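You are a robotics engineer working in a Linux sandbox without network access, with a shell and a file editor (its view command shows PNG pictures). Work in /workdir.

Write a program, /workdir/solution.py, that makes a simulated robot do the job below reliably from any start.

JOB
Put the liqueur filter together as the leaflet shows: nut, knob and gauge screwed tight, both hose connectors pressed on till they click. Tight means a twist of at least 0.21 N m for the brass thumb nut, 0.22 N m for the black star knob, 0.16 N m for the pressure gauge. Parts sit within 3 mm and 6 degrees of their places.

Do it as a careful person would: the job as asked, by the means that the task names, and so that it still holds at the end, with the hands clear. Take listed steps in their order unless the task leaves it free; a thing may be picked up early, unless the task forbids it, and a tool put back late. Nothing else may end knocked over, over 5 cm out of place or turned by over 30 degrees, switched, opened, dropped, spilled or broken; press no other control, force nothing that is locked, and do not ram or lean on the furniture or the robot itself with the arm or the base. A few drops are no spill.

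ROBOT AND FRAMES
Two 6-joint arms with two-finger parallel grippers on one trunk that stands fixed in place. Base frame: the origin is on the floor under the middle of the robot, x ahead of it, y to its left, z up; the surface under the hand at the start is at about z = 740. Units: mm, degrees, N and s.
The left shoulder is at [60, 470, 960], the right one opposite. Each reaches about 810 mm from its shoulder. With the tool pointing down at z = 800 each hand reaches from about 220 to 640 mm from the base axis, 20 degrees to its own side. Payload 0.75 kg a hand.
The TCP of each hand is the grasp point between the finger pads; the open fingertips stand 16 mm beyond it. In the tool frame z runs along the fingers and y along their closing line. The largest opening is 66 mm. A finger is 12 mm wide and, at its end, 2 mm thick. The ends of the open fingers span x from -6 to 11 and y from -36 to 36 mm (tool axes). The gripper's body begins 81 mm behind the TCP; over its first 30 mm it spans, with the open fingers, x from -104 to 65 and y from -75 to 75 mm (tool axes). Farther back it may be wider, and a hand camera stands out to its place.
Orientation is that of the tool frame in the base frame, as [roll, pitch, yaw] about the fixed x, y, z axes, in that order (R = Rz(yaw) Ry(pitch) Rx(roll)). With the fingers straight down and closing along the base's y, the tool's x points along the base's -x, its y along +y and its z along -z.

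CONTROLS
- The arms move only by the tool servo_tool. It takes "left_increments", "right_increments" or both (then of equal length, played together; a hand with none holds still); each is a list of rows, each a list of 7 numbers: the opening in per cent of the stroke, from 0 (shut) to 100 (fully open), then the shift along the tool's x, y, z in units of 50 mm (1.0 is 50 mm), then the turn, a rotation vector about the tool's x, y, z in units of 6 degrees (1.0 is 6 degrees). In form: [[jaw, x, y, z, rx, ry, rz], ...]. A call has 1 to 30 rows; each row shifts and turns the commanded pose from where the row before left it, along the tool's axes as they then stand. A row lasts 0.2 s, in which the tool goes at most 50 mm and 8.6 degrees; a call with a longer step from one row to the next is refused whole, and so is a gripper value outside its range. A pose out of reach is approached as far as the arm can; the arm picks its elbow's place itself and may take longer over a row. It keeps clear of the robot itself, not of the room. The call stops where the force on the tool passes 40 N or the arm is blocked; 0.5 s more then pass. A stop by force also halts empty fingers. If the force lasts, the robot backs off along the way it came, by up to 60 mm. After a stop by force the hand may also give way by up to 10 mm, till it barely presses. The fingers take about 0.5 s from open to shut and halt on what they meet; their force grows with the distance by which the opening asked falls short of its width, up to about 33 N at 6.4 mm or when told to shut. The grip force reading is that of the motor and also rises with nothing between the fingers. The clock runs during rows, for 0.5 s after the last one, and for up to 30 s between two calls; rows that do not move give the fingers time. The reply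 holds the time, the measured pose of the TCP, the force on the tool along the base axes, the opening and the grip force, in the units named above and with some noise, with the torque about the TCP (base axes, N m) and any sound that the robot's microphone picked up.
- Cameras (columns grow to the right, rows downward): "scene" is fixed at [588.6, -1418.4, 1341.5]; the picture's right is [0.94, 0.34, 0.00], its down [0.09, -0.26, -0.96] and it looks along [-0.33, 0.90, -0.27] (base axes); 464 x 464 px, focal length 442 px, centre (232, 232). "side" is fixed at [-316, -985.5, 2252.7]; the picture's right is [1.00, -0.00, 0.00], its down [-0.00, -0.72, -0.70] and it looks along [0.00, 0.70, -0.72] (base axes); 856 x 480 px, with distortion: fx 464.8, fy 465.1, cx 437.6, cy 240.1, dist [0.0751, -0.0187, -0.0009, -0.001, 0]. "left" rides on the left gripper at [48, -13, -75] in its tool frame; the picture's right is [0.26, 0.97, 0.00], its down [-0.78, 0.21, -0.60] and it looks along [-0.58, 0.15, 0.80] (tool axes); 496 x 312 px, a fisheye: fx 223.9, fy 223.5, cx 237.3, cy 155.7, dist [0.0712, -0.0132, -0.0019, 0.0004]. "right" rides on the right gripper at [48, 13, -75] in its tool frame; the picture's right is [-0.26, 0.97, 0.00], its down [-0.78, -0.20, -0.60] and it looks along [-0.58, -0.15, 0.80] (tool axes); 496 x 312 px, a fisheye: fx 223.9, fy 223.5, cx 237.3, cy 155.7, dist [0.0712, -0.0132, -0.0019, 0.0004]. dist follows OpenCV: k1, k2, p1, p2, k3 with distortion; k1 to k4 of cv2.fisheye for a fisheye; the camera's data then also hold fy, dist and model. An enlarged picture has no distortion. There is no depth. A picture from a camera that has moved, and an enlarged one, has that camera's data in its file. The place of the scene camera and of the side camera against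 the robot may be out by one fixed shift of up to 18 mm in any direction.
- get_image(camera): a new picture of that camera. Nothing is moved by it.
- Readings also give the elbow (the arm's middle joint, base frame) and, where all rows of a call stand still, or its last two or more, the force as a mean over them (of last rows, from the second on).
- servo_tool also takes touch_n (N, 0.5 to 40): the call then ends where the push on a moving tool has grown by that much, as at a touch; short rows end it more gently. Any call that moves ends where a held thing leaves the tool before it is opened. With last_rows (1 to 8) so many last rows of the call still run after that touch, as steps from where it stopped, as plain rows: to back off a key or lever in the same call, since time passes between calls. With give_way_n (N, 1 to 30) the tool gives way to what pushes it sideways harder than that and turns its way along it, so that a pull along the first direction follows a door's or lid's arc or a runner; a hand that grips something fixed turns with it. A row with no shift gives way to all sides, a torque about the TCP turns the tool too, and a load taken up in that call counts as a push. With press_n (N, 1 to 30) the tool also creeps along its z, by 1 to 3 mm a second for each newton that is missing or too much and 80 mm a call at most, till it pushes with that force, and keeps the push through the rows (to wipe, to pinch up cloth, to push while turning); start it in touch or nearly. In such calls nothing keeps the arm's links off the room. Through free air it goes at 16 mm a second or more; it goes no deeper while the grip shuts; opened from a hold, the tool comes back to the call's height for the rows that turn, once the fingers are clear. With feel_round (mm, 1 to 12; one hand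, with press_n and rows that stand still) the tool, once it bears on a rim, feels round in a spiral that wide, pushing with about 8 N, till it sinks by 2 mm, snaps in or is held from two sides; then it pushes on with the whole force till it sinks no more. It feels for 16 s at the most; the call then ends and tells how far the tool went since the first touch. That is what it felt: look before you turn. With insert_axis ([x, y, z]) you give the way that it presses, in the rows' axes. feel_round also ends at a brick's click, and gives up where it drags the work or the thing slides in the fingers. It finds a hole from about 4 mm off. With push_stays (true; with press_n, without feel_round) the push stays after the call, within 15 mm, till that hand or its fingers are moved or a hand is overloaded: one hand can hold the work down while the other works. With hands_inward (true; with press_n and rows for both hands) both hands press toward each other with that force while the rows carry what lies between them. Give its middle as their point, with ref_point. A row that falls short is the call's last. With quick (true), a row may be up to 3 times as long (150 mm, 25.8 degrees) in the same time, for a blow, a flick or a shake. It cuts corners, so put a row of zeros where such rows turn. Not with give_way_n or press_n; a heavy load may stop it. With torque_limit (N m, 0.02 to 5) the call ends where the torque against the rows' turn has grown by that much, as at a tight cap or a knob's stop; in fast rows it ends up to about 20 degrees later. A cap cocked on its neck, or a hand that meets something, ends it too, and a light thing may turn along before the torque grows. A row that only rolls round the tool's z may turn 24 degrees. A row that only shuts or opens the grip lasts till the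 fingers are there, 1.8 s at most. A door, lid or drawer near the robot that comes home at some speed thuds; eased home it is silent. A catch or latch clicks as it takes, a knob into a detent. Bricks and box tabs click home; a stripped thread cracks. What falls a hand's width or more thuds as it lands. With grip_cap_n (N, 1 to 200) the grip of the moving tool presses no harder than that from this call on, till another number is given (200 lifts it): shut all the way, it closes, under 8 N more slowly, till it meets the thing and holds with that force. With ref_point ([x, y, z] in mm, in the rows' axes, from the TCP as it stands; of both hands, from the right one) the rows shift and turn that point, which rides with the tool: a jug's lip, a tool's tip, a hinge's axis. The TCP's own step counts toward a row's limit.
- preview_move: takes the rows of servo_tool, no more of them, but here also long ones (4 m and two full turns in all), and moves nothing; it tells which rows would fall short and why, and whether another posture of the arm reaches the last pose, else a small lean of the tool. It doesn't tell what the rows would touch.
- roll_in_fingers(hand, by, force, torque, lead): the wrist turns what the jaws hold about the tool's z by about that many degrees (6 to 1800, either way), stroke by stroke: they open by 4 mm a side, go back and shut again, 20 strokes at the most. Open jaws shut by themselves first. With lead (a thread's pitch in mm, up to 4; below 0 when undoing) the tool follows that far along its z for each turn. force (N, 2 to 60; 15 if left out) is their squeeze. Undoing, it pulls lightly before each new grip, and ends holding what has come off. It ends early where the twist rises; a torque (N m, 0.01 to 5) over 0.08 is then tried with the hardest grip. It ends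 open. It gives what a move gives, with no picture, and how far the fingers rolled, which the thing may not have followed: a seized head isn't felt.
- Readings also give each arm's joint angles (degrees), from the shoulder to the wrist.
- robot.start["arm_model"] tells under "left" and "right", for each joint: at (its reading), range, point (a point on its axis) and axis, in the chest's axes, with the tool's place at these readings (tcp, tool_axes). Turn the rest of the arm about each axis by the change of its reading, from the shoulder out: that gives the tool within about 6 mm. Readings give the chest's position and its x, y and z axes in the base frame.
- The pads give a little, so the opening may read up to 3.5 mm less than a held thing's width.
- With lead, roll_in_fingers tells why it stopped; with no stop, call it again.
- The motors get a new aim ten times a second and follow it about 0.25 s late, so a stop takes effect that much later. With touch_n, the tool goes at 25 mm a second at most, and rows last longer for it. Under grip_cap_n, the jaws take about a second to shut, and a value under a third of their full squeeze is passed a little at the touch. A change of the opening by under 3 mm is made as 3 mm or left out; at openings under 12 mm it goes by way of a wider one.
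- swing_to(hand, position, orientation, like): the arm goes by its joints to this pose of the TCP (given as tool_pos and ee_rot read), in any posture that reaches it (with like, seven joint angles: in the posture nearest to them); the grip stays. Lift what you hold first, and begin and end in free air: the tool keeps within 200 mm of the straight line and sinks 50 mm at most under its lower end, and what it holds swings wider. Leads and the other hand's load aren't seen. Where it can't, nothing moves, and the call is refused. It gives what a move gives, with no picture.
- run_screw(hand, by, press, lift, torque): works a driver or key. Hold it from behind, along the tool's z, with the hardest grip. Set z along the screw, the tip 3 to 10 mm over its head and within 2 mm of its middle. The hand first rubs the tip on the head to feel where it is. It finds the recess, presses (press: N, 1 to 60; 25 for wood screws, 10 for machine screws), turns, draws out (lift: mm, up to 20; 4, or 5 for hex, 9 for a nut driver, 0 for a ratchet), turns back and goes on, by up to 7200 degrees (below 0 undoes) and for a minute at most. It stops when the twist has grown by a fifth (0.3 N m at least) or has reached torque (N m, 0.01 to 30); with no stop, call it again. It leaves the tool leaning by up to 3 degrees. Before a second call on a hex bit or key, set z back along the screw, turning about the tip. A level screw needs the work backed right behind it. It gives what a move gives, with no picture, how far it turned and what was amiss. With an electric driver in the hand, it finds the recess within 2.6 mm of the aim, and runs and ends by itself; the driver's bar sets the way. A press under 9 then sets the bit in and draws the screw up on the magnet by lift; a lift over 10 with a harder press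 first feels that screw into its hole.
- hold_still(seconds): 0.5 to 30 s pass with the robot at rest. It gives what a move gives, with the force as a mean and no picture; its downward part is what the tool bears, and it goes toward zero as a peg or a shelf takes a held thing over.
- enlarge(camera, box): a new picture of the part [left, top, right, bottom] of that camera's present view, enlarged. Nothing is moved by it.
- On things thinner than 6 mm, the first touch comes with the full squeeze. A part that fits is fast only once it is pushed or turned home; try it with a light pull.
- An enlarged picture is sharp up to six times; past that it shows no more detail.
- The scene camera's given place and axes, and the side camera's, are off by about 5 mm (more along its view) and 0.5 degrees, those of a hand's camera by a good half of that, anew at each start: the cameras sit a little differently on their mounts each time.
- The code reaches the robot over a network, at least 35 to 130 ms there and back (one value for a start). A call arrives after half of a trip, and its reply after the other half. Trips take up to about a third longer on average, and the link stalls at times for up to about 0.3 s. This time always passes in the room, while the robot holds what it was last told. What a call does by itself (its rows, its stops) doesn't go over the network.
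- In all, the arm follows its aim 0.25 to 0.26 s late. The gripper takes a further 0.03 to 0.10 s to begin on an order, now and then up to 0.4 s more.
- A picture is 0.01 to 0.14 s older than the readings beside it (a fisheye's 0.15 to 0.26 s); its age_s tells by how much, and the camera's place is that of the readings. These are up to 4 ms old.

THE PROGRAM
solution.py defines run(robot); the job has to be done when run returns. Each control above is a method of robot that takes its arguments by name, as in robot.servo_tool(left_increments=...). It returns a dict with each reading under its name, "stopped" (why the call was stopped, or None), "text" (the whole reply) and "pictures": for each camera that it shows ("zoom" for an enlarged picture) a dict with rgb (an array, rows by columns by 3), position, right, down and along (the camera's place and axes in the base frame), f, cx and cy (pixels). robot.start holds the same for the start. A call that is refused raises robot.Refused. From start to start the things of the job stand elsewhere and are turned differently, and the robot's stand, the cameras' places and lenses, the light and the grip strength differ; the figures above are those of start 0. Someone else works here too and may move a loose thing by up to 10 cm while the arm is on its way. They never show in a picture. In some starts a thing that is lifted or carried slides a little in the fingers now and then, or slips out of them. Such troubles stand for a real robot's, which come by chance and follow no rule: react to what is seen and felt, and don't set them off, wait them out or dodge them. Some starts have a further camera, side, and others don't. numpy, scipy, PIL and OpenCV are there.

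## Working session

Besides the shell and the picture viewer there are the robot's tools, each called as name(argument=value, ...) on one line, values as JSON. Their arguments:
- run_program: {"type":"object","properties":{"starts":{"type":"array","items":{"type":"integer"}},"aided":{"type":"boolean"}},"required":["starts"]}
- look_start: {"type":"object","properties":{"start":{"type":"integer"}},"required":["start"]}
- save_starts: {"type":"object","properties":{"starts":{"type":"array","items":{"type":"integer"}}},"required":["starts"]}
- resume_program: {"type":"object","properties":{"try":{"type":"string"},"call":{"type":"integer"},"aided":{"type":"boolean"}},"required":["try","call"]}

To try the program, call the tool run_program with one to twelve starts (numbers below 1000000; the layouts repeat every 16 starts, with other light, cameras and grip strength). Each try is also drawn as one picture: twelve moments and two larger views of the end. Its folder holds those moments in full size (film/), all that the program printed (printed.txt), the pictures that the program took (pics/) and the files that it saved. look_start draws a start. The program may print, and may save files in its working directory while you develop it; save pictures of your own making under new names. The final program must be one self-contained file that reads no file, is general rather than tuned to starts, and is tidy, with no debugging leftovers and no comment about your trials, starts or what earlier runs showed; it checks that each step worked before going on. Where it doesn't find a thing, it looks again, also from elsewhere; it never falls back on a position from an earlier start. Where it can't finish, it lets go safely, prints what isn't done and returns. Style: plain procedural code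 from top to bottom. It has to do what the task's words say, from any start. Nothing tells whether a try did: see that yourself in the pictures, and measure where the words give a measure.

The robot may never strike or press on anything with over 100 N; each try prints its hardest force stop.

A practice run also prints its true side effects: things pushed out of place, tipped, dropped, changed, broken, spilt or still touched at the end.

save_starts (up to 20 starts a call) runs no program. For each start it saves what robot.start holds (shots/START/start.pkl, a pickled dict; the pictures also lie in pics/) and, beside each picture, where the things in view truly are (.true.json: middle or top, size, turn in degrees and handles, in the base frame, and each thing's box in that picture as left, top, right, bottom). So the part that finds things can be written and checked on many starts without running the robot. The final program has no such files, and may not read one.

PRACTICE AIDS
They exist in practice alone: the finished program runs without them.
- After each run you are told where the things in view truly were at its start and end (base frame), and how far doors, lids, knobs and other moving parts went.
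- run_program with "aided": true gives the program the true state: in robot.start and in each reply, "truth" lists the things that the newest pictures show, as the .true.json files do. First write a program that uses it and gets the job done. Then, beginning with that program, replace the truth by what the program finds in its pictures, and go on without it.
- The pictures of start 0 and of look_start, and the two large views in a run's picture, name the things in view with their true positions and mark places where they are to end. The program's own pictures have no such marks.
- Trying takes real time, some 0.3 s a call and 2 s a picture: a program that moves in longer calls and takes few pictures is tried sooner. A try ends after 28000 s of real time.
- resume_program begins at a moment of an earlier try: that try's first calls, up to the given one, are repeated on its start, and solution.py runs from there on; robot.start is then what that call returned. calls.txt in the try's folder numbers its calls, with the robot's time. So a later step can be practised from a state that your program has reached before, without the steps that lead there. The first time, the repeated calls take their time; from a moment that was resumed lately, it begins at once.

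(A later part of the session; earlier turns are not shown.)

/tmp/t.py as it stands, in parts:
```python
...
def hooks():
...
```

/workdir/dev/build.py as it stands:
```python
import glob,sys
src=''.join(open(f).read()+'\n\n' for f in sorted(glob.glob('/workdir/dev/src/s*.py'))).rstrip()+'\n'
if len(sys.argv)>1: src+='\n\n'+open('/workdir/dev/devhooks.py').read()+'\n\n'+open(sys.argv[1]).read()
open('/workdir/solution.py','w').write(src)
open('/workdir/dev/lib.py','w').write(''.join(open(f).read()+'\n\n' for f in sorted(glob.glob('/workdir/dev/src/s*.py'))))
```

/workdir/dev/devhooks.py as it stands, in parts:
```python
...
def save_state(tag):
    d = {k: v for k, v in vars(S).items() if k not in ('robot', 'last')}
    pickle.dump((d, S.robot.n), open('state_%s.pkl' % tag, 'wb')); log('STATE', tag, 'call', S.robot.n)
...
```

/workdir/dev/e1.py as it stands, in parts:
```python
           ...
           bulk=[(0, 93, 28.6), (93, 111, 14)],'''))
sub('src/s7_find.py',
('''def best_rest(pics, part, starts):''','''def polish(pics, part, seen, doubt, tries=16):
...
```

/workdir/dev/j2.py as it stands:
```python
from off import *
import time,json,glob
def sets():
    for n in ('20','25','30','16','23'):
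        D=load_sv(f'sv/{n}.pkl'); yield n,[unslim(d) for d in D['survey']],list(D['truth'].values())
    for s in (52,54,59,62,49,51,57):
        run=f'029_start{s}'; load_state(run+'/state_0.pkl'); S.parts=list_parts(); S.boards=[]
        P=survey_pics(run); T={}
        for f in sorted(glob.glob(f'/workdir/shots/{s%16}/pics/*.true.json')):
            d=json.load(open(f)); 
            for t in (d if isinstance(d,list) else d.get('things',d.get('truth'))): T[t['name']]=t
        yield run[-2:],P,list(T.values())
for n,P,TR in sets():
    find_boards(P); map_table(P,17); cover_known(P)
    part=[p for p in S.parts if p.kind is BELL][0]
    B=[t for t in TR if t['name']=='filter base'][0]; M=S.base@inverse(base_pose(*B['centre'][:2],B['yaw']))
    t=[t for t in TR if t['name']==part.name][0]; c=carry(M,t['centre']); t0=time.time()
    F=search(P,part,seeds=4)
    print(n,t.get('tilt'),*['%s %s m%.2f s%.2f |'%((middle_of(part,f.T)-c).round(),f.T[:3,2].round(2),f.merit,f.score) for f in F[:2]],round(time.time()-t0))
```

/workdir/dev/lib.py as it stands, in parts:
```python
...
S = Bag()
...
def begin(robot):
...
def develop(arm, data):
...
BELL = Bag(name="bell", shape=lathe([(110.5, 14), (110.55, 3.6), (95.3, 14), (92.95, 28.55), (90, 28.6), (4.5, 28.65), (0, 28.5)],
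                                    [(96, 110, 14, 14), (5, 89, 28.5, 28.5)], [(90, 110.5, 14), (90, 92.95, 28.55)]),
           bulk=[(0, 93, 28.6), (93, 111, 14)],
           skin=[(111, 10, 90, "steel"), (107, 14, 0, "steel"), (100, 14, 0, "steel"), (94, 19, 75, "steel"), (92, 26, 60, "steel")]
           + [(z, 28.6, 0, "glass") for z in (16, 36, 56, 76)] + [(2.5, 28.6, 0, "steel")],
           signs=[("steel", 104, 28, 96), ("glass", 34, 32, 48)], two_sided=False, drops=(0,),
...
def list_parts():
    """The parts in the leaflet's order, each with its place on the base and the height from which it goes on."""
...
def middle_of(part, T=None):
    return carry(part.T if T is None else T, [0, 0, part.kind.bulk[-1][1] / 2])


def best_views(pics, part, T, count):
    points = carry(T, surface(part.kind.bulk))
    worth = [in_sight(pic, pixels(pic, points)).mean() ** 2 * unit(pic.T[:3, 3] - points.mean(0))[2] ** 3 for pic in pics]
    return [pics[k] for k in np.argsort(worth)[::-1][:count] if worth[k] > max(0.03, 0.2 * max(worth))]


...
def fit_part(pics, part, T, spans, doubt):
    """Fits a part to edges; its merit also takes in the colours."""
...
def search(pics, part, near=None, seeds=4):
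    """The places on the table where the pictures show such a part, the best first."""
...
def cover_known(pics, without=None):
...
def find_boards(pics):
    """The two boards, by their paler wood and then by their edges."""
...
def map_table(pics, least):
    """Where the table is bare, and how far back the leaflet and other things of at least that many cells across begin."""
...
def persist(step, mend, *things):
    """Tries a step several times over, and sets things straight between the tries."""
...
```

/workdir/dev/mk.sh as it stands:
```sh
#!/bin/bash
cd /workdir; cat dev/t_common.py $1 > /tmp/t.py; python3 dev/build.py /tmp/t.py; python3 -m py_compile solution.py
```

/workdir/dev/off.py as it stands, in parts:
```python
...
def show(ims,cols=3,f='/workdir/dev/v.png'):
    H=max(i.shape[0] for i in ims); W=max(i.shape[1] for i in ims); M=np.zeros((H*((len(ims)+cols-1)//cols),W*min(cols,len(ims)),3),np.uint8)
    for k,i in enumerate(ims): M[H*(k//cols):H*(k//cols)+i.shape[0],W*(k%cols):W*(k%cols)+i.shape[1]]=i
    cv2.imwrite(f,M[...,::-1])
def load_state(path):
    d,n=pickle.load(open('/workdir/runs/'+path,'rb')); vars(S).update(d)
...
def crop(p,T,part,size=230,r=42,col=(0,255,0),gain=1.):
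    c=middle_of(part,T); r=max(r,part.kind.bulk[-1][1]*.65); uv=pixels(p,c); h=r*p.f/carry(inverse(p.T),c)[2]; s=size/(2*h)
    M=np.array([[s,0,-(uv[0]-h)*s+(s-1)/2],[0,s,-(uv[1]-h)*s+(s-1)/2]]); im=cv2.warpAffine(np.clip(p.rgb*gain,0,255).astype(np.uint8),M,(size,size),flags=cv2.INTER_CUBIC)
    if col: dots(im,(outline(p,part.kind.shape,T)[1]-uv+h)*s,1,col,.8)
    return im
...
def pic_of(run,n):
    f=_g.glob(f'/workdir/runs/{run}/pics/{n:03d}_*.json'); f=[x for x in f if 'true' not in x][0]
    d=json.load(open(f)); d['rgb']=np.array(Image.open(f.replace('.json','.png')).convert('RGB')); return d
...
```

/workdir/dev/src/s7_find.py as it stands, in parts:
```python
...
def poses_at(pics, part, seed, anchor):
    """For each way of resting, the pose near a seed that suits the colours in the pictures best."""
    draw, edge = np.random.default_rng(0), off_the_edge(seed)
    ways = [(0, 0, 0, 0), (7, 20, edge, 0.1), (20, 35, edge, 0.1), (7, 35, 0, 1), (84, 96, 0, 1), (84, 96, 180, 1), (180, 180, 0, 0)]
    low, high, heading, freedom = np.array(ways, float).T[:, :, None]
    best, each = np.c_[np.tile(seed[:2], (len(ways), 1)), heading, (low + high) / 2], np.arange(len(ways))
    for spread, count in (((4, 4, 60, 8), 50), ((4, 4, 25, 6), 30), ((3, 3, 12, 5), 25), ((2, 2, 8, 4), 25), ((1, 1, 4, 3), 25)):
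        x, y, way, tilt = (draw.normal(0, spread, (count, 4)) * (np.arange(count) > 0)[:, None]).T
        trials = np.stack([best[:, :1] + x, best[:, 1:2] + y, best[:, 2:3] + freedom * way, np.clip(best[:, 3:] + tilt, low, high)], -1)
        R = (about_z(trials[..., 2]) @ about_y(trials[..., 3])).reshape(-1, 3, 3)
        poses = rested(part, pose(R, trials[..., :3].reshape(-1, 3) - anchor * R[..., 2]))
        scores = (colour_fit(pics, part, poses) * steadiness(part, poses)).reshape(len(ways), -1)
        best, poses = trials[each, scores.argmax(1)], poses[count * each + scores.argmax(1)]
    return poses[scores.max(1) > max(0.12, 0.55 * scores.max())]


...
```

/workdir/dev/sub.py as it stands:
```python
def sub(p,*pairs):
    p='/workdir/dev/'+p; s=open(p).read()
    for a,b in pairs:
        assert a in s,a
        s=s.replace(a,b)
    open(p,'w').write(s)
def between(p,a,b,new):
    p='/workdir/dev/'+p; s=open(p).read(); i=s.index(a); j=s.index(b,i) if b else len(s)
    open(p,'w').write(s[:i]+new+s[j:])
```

```bash
cd /workdir && grep -H -E "SURVEY|FOUND" runs/029_start*/log.txt | cut -c1-150; for s in 59 62 49; do ls runs/029_start$s/pics/*.png | sed 's/.*\///' | head -60 | tr '\n' ' '; echo; done; sed -n '/^def lookouts/,/^def /p' dev/src/s4_base.py
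```

```text
runs/029_start49/log.txt:SURVEY 103.0 []
runs/029_start49/log.txt:FOUND yellow filter pad [521.  62. 754.] [-0.  0.  1.]
runs/029_start50/log.txt:SURVEY 102.5 []
runs/029_start51/log.txt:SURVEY 98.0 []
runs/029_start51/log.txt:FOUND red hose connector [ 572. -323.  761.] [0.52 0.85 0.03]
runs/029_start52/log.txt:SURVEY 100.2 []
runs/029_start52/log.txt:FOUND clear filter bell [544. -81. 771.] [ 0.48  0.87 -0.06]
runs/029_start52/log.txt:FOUND clear filter bell [542. -82. 771.] [ 0.47  0.88 -0.07]
runs/029_start52/log.txt:FOUND clear filter bell [544. -81. 771.] [ 0.48  0.88 -0.06]
runs/029_start52/log.txt:FOUND clear filter bell [543. -82. 771.] [ 0.45  0.89 -0.08]
runs/029_start52/log.txt:FOUND clear filter bell [544. -83. 769.] [0.42 0.91 0.  ]
runs/029_start52/log.txt:FOUND clear filter bell [538. -97. 770.] [-0.47 -0.88  0.03]
runs/029_start52/log.txt:FOUND clear filter bell [544. -82. 769.] [0.43 0.9  0.01]
runs/029_start52/log.txt:FOUND clear filter bell [325.   4. 769.] [ 0.49  0.87 -0.01]
runs/029_start52/log.txt:FOUND clear filter bell [325.   5. 769.] [0.49 0.87 0.01]
runs/029_start53/log.txt:SURVEY 105.5 []
runs/029_start53/log.txt:FOUND pressure gauge [ 498. -401.  766.] [0.06 0.03 1.  ]
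runs/029_start54/log.txt:SURVEY 150.6 []
runs/029_start54/log.txt:FOUND pressure gauge [454. -21. 784.] [-0.52  0.85 -0.02]
runs/029_start56/log.txt:SURVEY 95.8 []
runs/029_start56/log.txt:FOUND blue spacer disc [299. 357. 746.] [-0.    0.02  1.  ]
runs/029_start57/log.txt:SURVEY 96.2 []
runs/029_start58/log.txt:SURVEY 96.8 []
runs/029_start59/log.txt:SURVEY 151.0 []
runs/029_start59/log.txt:FOUND pressure gauge [526. -68. 783.] [-0.01 -0.97 -0.23]
runs/029_start59/log.txt:FOUND pressure gauge [392. -33. 782.] [0.23 0.26 0.94]
runs/029_start59/log.txt:FOUND red hose connector [528.  -3. 789.] [ 0.06 -0.4   0.91]
runs/029_start61/log.txt:SURVEY 101.0 []
runs/029_start62/log.txt:SURVEY 102.3 []
runs/029_start62/log.txt:FOUND clear filter bell [ 449. -390.  769.] [ 0.5  -0.87 -0.  ]
runs/029_start62/log.txt:FOUND clear filter bell [ 449. -390.  769.] [ 0.51 -0.86  0.01]
runs/029_start62/log.txt:FOUND clear filter bell [ 449. -390.  769.] [ 0.5  -0.87 -0.01]
runs/029_start62/log.txt:FOUND clear filter bell [ 449. -390.  769.] [ 0.5  -0.87 -0.  ]
runs/029_start62/log.txt:FOUND clear filter bell [ 449. -390.  769.] [ 0.5  -0.87  0.01]
000_left.png 000_right.png 000_scene.png 000_side.png 004_left.png 008_left.png 009_zoom.png 010_zoom.png 012_left.png 014_zoom.png 017_left.png 018_zoom.png 020_left.png 021_zoom.png 022_zoom.png 025_left.png 026_zoom.png 028_left.png 029_zoom.png 032_left.png 033_zoom.png 034_zoom.png 036_left.png 037_zoom.png 043_right.png 044_zoom.png 045_zoom.png 048_right.png 049_zoom.png 051_right.png 054_right.png 055_zoom.png 057_right.png 058_zoom.png 061_right.png 062_zoom.png 064_right.png 065_zoom.png 066_zoom.png 069_right.png 070_zoom.png 072_zoom.png 073_zoom.png 076_zoom.png 077_zoom.png 079_zoom.png 080_zoom.png 082_zoom.png 083_zoom.png 086_zoom.png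 087_zoom.png 091_zoom.png 092_zoom.png 094_zoom.png 095_zoom.png 097_zoom.png 098_zoom.png 1001_zoom.png 1003_zoom.png 1005_zoom.png 
000_left.png 000_right.png 000_scene.png 000_side.png 004_left.png 008_left.png 009_zoom.png 010_zoom.png 012_left.png 013_zoom.png 016_left.png 017_zoom.png 019_left.png 020_zoom.png 021_zoom.png 024_left.png 025_zoom.png 028_left.png 029_zoom.png 031_left.png 032_zoom.png 033_zoom.png 036_left.png 037_zoom.png 042_right.png 043_zoom.png 044_zoom.png 047_right.png 049_right.png 050_zoom.png 053_right.png 054_zoom.png 055_zoom.png 057_right.png 058_zoom.png 061_right.png 062_zoom.png 064_right.png 065_zoom.png 067_zoom.png 069_right.png 070_zoom.png 073_zoom.png 074_zoom.png 076_zoom.png 077_zoom.png 079_zoom.png 080_zoom.png 083_zoom.png 084_zoom.png 086_zoom.png 087_zoom.png 091_zoom.png 092_zoom.png 094_zoom.png 095_zoom.png 097_zoom.png 098_zoom.png 101_zoom.png 1029_zoom.png 
000_left.png 000_right.png 000_scene.png 000_side.png 003_left.png 007_left.png 008_zoom.png 009_zoom.png 012_left.png 013_zoom.png 015_left.png 016_zoom.png 019_left.png 020_zoom.png 021_zoom.png 023_left.png 024_zoom.png 027_left.png 028_zoom.png 030_left.png 031_zoom.png 032_zoom.png 035_left.png 036_zoom.png 042_right.png 043_zoom.png 044_zoom.png 047_right.png 048_zoom.png 050_right.png 051_zoom.png 054_right.png 055_zoom.png 056_zoom.png 058_right.png 059_zoom.png 062_right.png 063_zoom.png 065_right.png 066_zoom.png 067_zoom.png 070_right.png 071_zoom.png 074_zoom.png 075_zoom.png 077_zoom.png 078_zoom.png 080_zoom.png 081_zoom.png 084_zoom.png 085_zoom.png 087_zoom.png 088_zoom.png 092_zoom.png 093_zoom.png 095_zoom.png 096_zoom.png 098_zoom.png 099_zoom.png 1005_right.png 
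def lookouts(arm):
    """Poses from which a hand camera overlooks its half of the table."""
    return [pose(pointing(0, 6), [x, y * arm.side, 975]) for x, y in ((300, 120), (470, 130), (390, 250), (475, 370), (300, 370))]
```

```bash
cd /workdir && ls runs/029_start62 | grep -v "^o" | head -30; ls runs/029_start62/pics | grep true | head -3; grep -E "bell" runs/029_start62/log.txt | cut -c1-170 | head -30; grep -E "bell" runs/029_start59/log.txt | cut -c1-170 | head
```

```text
calls.txt
film
film.png
log.txt
pics
printed.txt
solution.py
state_0.pkl
state_1.pkl
state_10.pkl
state_11.pkl
state_12.pkl
state_13.pkl
state_2.pkl
state_3.pkl
state_4.pkl
state_5.pkl
state_6.pkl
state_7.pkl
state_8.pkl
state_9.pkl
state_on0.pkl
state_on1.pkl
state_on10.pkl
state_on11.pkl
state_on12.pkl
state_on13.pkl
state_on2.pkl
state_on3.pkl
state_on4.pkl
PLAN clear filter bell right lean -120.0 z62.0 open 66.0 cost 18.9 stop (array([ 418., -344.,  769.]), array([ 0.5, -0.9,  0. ]))
LOOK clear filter bell m0.27 s0.57 moved[-1.2 -0.3 -2.6] err[ 3.3 -3.9  0.2] tilt 92.9/90 true on base [-227.2   72.8   28. ]
LOOK clear filter bell m0.33 s0.67 moved[ 0.3  0.3 -1.2] err[ 3.6 -3.6 -1. ] tilt 91.8/90 true on base [-227.2   72.8   28. ]
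PLAN clear filter bell right lean 40.0 z105.5 open 48 cost 5.2 stop None
LOOK clear filter bell m0.07 s0.15 GONE
FOUND clear filter bell [ 449. -390.  769.] [ 0.5  -0.87 -0.  ]
PLAN clear filter bell right lean 40.0 z105.5 open 48 cost 5.2 stop None
LOOK clear filter bell m0.22 s0.60 moved[-0.  -0.3 -2.5] err[ 2.8 -3.6 -1.9] tilt 92.3/90 true on base [-121.   404.1   28. ]
LOOK clear filter bell m0.17 s0.70 GONE
FOUND clear filter bell [ 449. -390.  769.] [ 0.51 -0.86  0.01]
PLAN clear filter bell right lean 40.0 z105.5 open 48 cost 5.1 stop None
LOOK clear filter bell m0.23 s0.60 moved[ 0.3 -0.  -2.9] err[ 3.1 -3.5 -1.8] tilt 92.2/90 true on base [-121.   404.1   28. ]
LOOK clear filter bell m0.19 s0.72 moved[-9.4 15.1 -1.1] err[-6.3 11.7 -2.9] tilt 92.6/90 true on base [-121.   404.1   28. ]
PLAN clear filter bell right lean 60.0 z105.5 open 48 cost 7.5 stop None
LOOK clear filter bell m0.18 s0.68 moved[ 10.9 -19.2   2. ] err[ 4.6 -7.5 -0.9] tilt 90.3/90 true on base [-121.   404.1   28. ]
PLAN clear filter bell right lean 40.0 z105.5 open 48 cost 5.2 stop None
LOOK clear filter bell m0.21 s0.56 moved[-1.6  4.2 -0.9] err[ 3.  -3.3 -1.8] tilt 92.4/90 true on base [-121.   404.1   28. ]
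LOOK clear filter bell m0.17 s0.69 GONE
FOUND clear filter bell [ 449. -390.  769.] [ 0.5  -0.87 -0.01]
PLAN clear filter bell right lean 40.0 z105.5 open 48 cost 5.2 stop None
LOOK clear filter bell m0.22 s0.57 moved[-0.1 -0.3 -2.7] err[ 2.8 -3.3 -1.9] tilt 92.5/90 true on base [-121.   404.1   28. ]
LOOK clear filter bell m0.17 s0.69 GONE
FOUND clear filter bell [ 449. -390.  769.] [ 0.5  -0.87 -0.  ]
PLAN clear filter bell right lean 40.0 z105.5 open 48 cost 5.2 stop None
LOOK clear filter bell m0.22 s0.58 moved[ 0.  -0.2 -2.7] err[ 2.8 -3.5 -2. ] tilt 92.4/90 true on base [-121.   404.1   28. ]
LOOK clear filter bell m0.18 s0.74 GONE
FOUND clear filter bell [ 449. -390.  769.] [ 0.5  -0.87  0.01]
PLAN clear filter bell right lean 40.0 z105.5 open 48 cost 5.2 stop None
LOOK clear filter bell m0.22 s0.62 moved[ 0.4 -1.  -2. ] err[ 3.3 -4.2 -1. ] tilt 90.0/90 true on base [-121.   404.1   28. ]
LOOK clear filter bell m0.21 s0.56 moved[-0.2  0.2 -0.4] err[ 3.1 -4.  -1.4] tilt 90.1/90 true on base [-121.   404.1   28. ]
PLAN clear filter bell right lean -120.0 z62.0 open 66.0 cost 18.5 stop (array([ 406., -344.,  769.]), array([ 0.5, -0.9,  0. ]))
LOOK clear filter bell m0.28 s0.60 moved[-0.  -1.1 -2.5] err[ 1.1  2.2 -2.3] tilt 90.5/90 true on base [-135.2   24.    29. ]
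LOOK clear filter bell m0.24 s0.51 moved[-0.4  0.5  0.6] err[ 0.7  2.8 -1.7] tilt 92.4/90 true on base [-135.2   24.    29. ]
PLAN clear filter bell right lean 40.0 z105.5 open 48 cost 5.2 stop None
LOOK clear filter bell m0.26 s0.56 moved[-0.  -4.4 -3. ] err[ 5.   0.6 -3.4] tilt 90.5/90 true on base [-13.1 382.7  29. ]
LOOK clear filter bell m0.22 s0.58 moved[ 0.1 -0.2  0.3] err[ 5.1  0.4 -3.1] tilt 92.7/90 true on base [-13.1 382.7  29. ]
TRUE clear filter bell [ 1.8  2.2 34.5] tilt 2 yaw 62.0 base [456.0, -15.0, 819.0] 174.0
PIN clear filter bell m0.38 s0.53 (array([1.4, 2.1, 0.2]), np.float64(1.3)) err[ 1.4  0.6 -0.3] tilt 1.3/2 true on base [ 1.9  1.2 90. ]
TRUE clear filter bell [ 1.9  1.2 34.5] tilt 2 yaw 62.0 base [456.0, -15.0, 819.0] 174.0
DONE 9 clear filter bell 1175
```

```bash
cd /workdir/dev && cat >> off.py <<'EOF'
def survey_pics(run):
    names=sorted(_g.glob(f'/workdir/runs/{run}/pics/*.png'),key=lambda f:int(f.split('/')[-1].split('_')[0])); ns=[int(f.split('/')[-1].split('_')[0]) for f in names]
    z=[n for n,f in zip(ns,names) if 'zoom' in f]
    def lookout(n): return abs(json.load(open(f'/workdir/runs/{run}/pics/{n:03d}_zoom.json'))['position'][2]-1050)<25
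    k0=next(k for k in range(len(z)-19) if z[k]>60 and all(z[k+2*j+1]==z[k+2*j]+1 for j in range(10)))
    P=[]
    for k,n in enumerate(z[k0:k0+20]):
        a=S.arms[k<10]; a.width=66.; P.append(develop(a,pic_of(run,n)))
    return P
EOF
python3 j2.py
```

```text
20 90 [-0. -0. -1.] [ 0.45  0.9  -0.  ] m0.40 s0.57 | [  74. -221.    8.] [-0.5  -0.87 -0.01] m0.03 s0.20 | 4
25 0 [ 0. -1. -2.] [0.01 0.   1.  ] m0.34 s0.51 | [ 297. -463.  -35.] [ 1.    0.01 -0.  ] m0.07 s0.45 | 3
30 90 [-10.  -3.   8.] [0.5  0.86 0.02] m0.14 s0.34 | [ 32. 278.  28.] [-0.    0.01  1.  ] m0.03 s0.22 | 3
16 0 [ 1.  1. -2.] [-0.01 -0.    1.  ] m0.36 s0.61 | [141. 366.  -8.] [0.01 0.01 1.  ] m0.07 s0.28 | 3
23 0 [ 0. -0. -1.] [ 0. -0.  1.] m0.34 s0.50 | [ 0. -0. -1.] [ 0. -0.  1.] m0.34 s0.49 | 3
52 90 [ 0. -0. -2.] [ 0.44  0.9  -0.  ] m0.42 s0.59 | [ -9. -15.   1.] [ 0.47  0.88 -0.01] m0.04 s0.23 | 4
54 90 [-4.  3.  0.] [-0.91 -0.41  0.  ] m0.33 s0.51 | [-3.  2.  1.] [-0.91 -0.41  0.  ] m0.33 s0.49 | 4
59 90 [19. 28. 26.] [ 0. -0.  1.] m0.09 s0.29 | [ -6. -29.  26.] [-0.   -0.01  1.  ] m0.04 s0.24 | 3
62 90 [-1. -1. -1.] [ 0.5   0.86 -0.01] m0.40 s0.56 | [-19. -14.  10.] [ 0.52  0.85 -0.  ] m0.03 s0.22 | 4
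49 0 [ 1. -0. -1.] [-0.  0.  1.] m0.46 s0.66 | [ 1. -0. -1.] [-0.  0.  1.] m0.45 s0.66 | 4
51 0 [ 67. 564.   0.] [-0.01 -0.01  1.  ] m0.04 s0.24 | [110. -59.  -8.] [-0.  0.  1.] m0.04 s0.23 | 3
57 0 [ 0. -1. -1.] [0.01 0.01 1.  ] m0.34 s0.50 | [  95. -118.   -9.] [-0.    0.01 -1.  ] m0.03 s0.21 | 4
```

```bash
cd /workdir/dev && for s in 51 59 54; do grep -n "enlarge\|servo\|get_image" ../runs/029_start$s/calls.txt | sed -n 60,110p | cut -c1-90 | awk '{printf "%s ", $0; if (NR%2==0) print ""}' | cut -c1-200 | head -14; echo; done
```

```text
60:60 72.5 s enlarge 61:61 77.3 s servo_tool 
62:62 77.3 s enlarge 63:63 77.4 s enlarge 
64:64 79.4 s servo_tool 65:65 79.4 s enlarge 
66:66 79.5 s enlarge 67:67 81.3 s servo_tool 
68:68 81.3 s enlarge 69:69 81.4 s enlarge 
70:70 83.2 s servo_tool 71:71 83.2 s enlarge 
72:72 83.3 s enlarge 73:73 85.2 s servo_tool 
74:74 85.3 s enlarge 75:75 85.3 s enlarge 
76:76 86.7 s servo_tool 77:77 90.1 s servo_tool 
78:78 90.1 s enlarge 79:79 90.2 s enlarge 
80:80 92.2 s servo_tool 81:81 92.2 s enlarge 
82:82 92.3 s enlarge 83:83 94.0 s servo_tool 
84:84 94.1 s enlarge 85:85 94.2 s enlarge 
86:86 95.9 s servo_tool 87:87 96.0 s enlarge 

60:60 83.6 s enlarge 61:61 83.7 s enlarge 
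62:62 85.8 s servo_tool 63:63 85.9 s enlarge 
64:64 86.0 s enlarge 65:65 87.9 s servo_tool 
66:66 88.0 s enlarge 67:67 88.1 s enlarge 
68:68 90.2 s servo_tool 69:69 90.3 s enlarge 
70:70 90.5 s enlarge 71:71 92.5 s servo_tool 
72:72 92.6 s enlarge 73:73 92.8 s enlarge 
74:74 94.2 s servo_tool 75:75 97.7 s servo_tool 
76:76 97.8 s enlarge 77:77 97.9 s enlarge 
78:78 100.0 s servo_tool 79:79 100.1 s enlarge 
80:80 100.2 s enlarge 81:81 102.1 s servo_tool 
82:82 102.2 s enlarge 83:83 102.4 s enlarge 
84:84 104.2 s servo_tool 85:85 104.3 s enlarge 
86:86 104.5 s enlarge 87:87 106.5 s servo_tool 

60:60 74.8 s enlarge 61:61 79.2 s servo_tool 
62:62 79.3 s enlarge 63:63 79.3 s enlarge 
64:64 81.3 s servo_tool 65:65 81.3 s enlarge 
66:66 81.4 s enlarge 67:67 83.1 s servo_tool 
68:68 83.2 s enlarge 69:69 83.2 s enlarge 
70:70 85.0 s servo_tool 71:71 85.0 s enlarge 
72:72 85.1 s enlarge 73:73 87.1 s servo_tool 
74:74 87.1 s enlarge 75:75 87.2 s enlarge 
76:76 88.7 s servo_tool 77:77 91.8 s servo_tool 
78:78 91.8 s enlarge 79:79 92.0 s enlarge 
80:80 94.0 s servo_tool 81:81 94.0 s enlarge 
82:82 94.1 s enlarge 83:83 95.8 s servo_tool 
84:84 95.9 s enlarge 85:85 95.9 s enlarge 
86:86 97.7 s servo_tool 87:87 97.7 s enlarge 
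```

```bash
cd /workdir/dev && sed -i 's/if z\[k\]>60 and all(z\[k+2\*j+1\]==z\[k+2\*j\]+1 for j in range(10)))/if all(z[k+2*j+1]==z[k+2*j]+1 and lookout(z[k+2*j]) for j in range(10)))/' off.py && python3 j2.py
```

```text
20 90 [-0. -0. -1.] [ 0.45  0.9  -0.  ] m0.40 s0.57 | [  74. -221.    8.] [-0.5  -0.87 -0.01] m0.03 s0.20 | 4
25 0 [ 0. -1. -2.] [0.01 0.   1.  ] m0.34 s0.51 | [ 297. -463.  -35.] [ 1.    0.01 -0.  ] m0.07 s0.45 | 4
30 90 [-10.  -3.   8.] [0.5  0.86 0.02] m0.14 s0.34 | [ 32. 278.  28.] [-0.    0.01  1.  ] m0.03 s0.22 | 4
16 0 [ 1.  1. -2.] [-0.01 -0.    1.  ] m0.36 s0.61 | [141. 366.  -8.] [0.01 0.01 1.  ] m0.07 s0.28 | 3
23 0 [ 0. -0. -1.] [ 0. -0.  1.] m0.34 s0.50 | [ 0. -0. -1.] [ 0. -0.  1.] m0.34 s0.49 | 3
52 90 [ 0. -0. -2.] [ 0.44  0.9  -0.  ] m0.42 s0.59 | [ -9. -15.   1.] [ 0.47  0.88 -0.01] m0.04 s0.23 | 4
54 90 [-4.  3.  0.] [-0.91 -0.41  0.  ] m0.33 s0.51 | [-3.  2.  1.] [-0.91 -0.41  0.  ] m0.33 s0.49 | 4
59 90 [19. 28. 26.] [ 0. -0.  1.] m0.09 s0.29 | [ -6. -29.  26.] [-0.   -0.01  1.  ] m0.04 s0.24 | 3
62 90 [-1. -1. -1.] [ 0.5   0.86 -0.01] m0.40 s0.56 | [-19. -14.  10.] [ 0.52  0.85 -0.  ] m0.03 s0.22 | 4
49 0 [ 1. -0. -1.] [-0.  0.  1.] m0.46 s0.66 | [ 1. -0. -1.] [-0.  0.  1.] m0.45 s0.66 | 4
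51 0 [ 67. 564.   0.] [-0.01 -0.01  1.  ] m0.04 s0.24 | [110. -59.  -8.] [-0.  0.  1.] m0.04 s0.23 | 3
57 0 [ 0. -1. -1.] [0.01 0.01 1.  ] m0.34 s0.50 | [  95. -118.   -9.] [-0.    0.01 -1.  ] m0.03 s0.21 | 4
```

```bash
cd /workdir/dev && cat > j3.py <<'EOF'
from off import *
ims=[]
for s in sys.argv[1:]:
    run=f'029_start{s}'; load_state(run+'/state_0.pkl'); T=[p for p in S.parts if p.name=='clear filter bell'][0].T; S.parts=list_parts(); S.boards=[]
    P=survey_pics(run); find_boards(P); map_table(P,17); cover_known(P)
    part=[p for p in S.parts if p.kind is BELL][0]; V=best_views(P,part,T,3)
    f=fit_part(V,part,T,(3,2,1.5),(1,1,4,4,4,2)); print(s,middle_of(part,T).round(),T[:3,2].round(2),len(V),'m%.2f s%.2f c%.2f n%d'%(f.merit,f.score,f.colour,f.count))
    for g in search(P,part): print('   ',middle_of(part,g.T).round(),g.T[:3,2].round(2),'m%.2f s%.2f c%.2f'%(g.merit,g.score,g.colour))
    ims+=[crop(p,f.T,part,300,gain=1.2) for p in (V*3)[:3]]
show(ims)
EOF
python3 j3.py 51 59
```

```text
51 [ 606. -234.  805.] [ 0. -0.  1.] 2 m0.02 s0.07 c0.05 n701
    [672. 330. 804.] [-0.01 -0.01  1.  ] m0.04 s0.24 c0.26
    [ 715. -293.  796.] [-0.  0.  1.] m0.04 s0.23 c0.34
    [712. 155. 797.] [ 0.01 -0.03  1.  ] m0.04 s0.23 c0.30
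    [666. -82. 798.] [0.14 0.01 0.99] m0.03 s0.22 c0.31
    [665. 190. 778.] [0.49 0.87 0.  ] m0.03 s0.23 c0.23
    [ 673. -482.  796.] [-0. -0.  1.] m0.01 s0.14 c0.30
    [ 517. -644.  768.] [-0.98  0.19 -0.06] m0.00 s0.09 c0.35
    [ 593. -629.  769.] [0.91 0.42 0.03] m0.00 s0.06 c0.33
59 [589. -50. 769.] [0.44 0.9  0.01] 3 m0.32 s0.45 c0.51 n760
    [608. -22. 795.] [ 0. -0.  1.] m0.09 s0.29 c0.42
    [583. -79. 795.] [-0.   -0.01  1.  ] m0.04 s0.24 c0.33
    [ 643. -452.  795.] [-0. -0.  1.] m0.02 s0.17 c0.40
    [ 603. -267.  807.] [0.02 0.01 1.  ] m0.02 s0.18 c0.22
    [419.  33. 818.] [ 0. -0.  1.] m0.00 s0.11 c0.33
    [392.   1. 790.] [-1.    0.02 -0.03] m0.00 s0.11 c0.21
    [ 551. -588.  773.] [-1.    0.07  0.06] m0.00 s0.13 c0.22
    [380. -32. 788.] [ 0.81 -0.58  0.1 ] m0.00 s0.08 c0.39
```

View /workdir/dev/v.png

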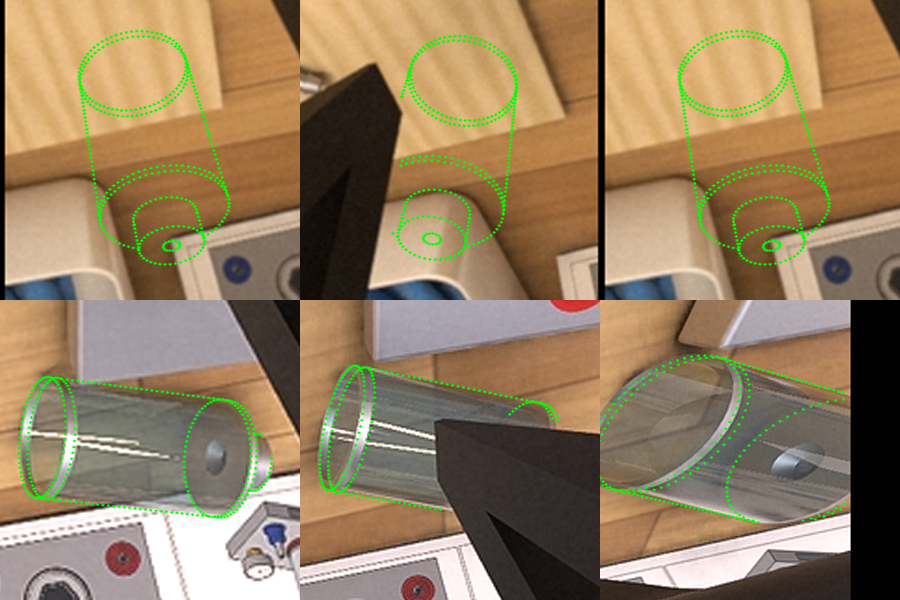

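```bash
cd /workdir/dev && cat > e_tmp.py <<'EOF'
from sub import *
sub('src/s7_find.py',('''(7, 35, 0, 1), (84, 96, 0, 1), (84, 96, 180, 1), (180, 180, 0, 0)]
''','''(7, 35, 0, 1), (180, 180, 0, 0)]
    ways += [(90, 90, way, 0.3) for way in range(0, 360, 30)] * (part.kind is BELL) + [(84, 96, 0, 1), (84, 96, 180, 1)]
'''))
EOF
python3 e_tmp.py && python3 build.py; sed -i 's/(52,54,59,62,49,51,57)/(52,54,59,62,49,57)/' j2.py; python3 j2.py
```

```text
20 90 [-0. -0. -1.] [ 0.44  0.9  -0.  ] m0.40 s0.57 | [-0. -1. -1.] [ 0.44  0.9  -0.  ] m0.33 s0.48 | 9
25 0 [ 0. -1. -2.] [0.01 0.   1.  ] m0.34 s0.51 | [ 169. -464.  -35.] [1.   0.01 0.  ] m0.07 s0.36 | 7
30 90 [ 0.  0. -1.] [ 0.5   0.87 -0.  ] m0.33 s0.47 | [ 0.  0. -1.] [ 0.5   0.87 -0.  ] m0.33 s0.47 | 7
16 0 [ 1.  1. -2.] [-0.01 -0.    1.  ] m0.36 s0.61 | [141. 359. -35.] [-0.25 -0.97 -0.  ] m0.09 s0.32 | 5
23 0 [ 0. -0. -1.] [ 0. -0.  1.] m0.34 s0.50 | [ 0. -0. -1.] [ 0. -0.  1.] m0.34 s0.49 | 6
52 90 [ 0. -0. -2.] [ 0.44  0.9  -0.  ] m0.42 s0.59 | [-3. -2.  1.] [ 0.44  0.9  -0.01] m0.24 s0.39 | 9
54 90 [-4.  3.  0.] [-0.91 -0.41  0.01] m0.33 s0.50 | [-4.  2.  1.] [-0.91 -0.41  0.  ] m0.32 s0.48 | 8
59 90 [ 0.  1. -1.] [ 0.45  0.89 -0.  ] m0.37 s0.52 | [16. 33. -1.] [0.45 0.89 0.  ] m0.11 s0.32 | 8
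62 90 [ 1. -1. -2.] [ 0.5   0.87 -0.  ] m0.41 s0.58 | [ 2. -1. -3.] [0.5  0.87 0.01] m0.41 s0.57 | 7
49 0 [ 1. -0. -1.] [-0.  0.  1.] m0.46 s0.66 | [ 1. -0. -1.] [-0.  0.  1.] m0.45 s0.66 | 7
57 0 [ 0. -1. -1.] [0.01 0.01 1.  ] m0.34 s0.50 | [149. 352. -38.] [-0.02  1.   -0.  ] m0.09 s0.31 | 8
```

```bash
cd /workdir && cat > dev/t_short.py <<'EOF'
def run(robot):
    globals()['begin']=_begin
    begin(robot)
    persist(get_ready,lambda:None)
    log('SURVEY',S.reply['t'],[p.name for p in S.parts if p.T is None]); save_state('0'); hooks()
    try:
        for k in (0,1,9,10,11,12,13):
            S.next=k; persist(fit_in,take_stock,S.parts[k])
    except (Trouble,robot.Refused) as e: print('Not done',k,e)
    persist(stand_clear,lambda:None); log('END',S.reply['t'],[a.friction.round(2) for a in S.arms])
EOF
dev/mk.sh dev/t_short.py
```

```text
(no output)
```

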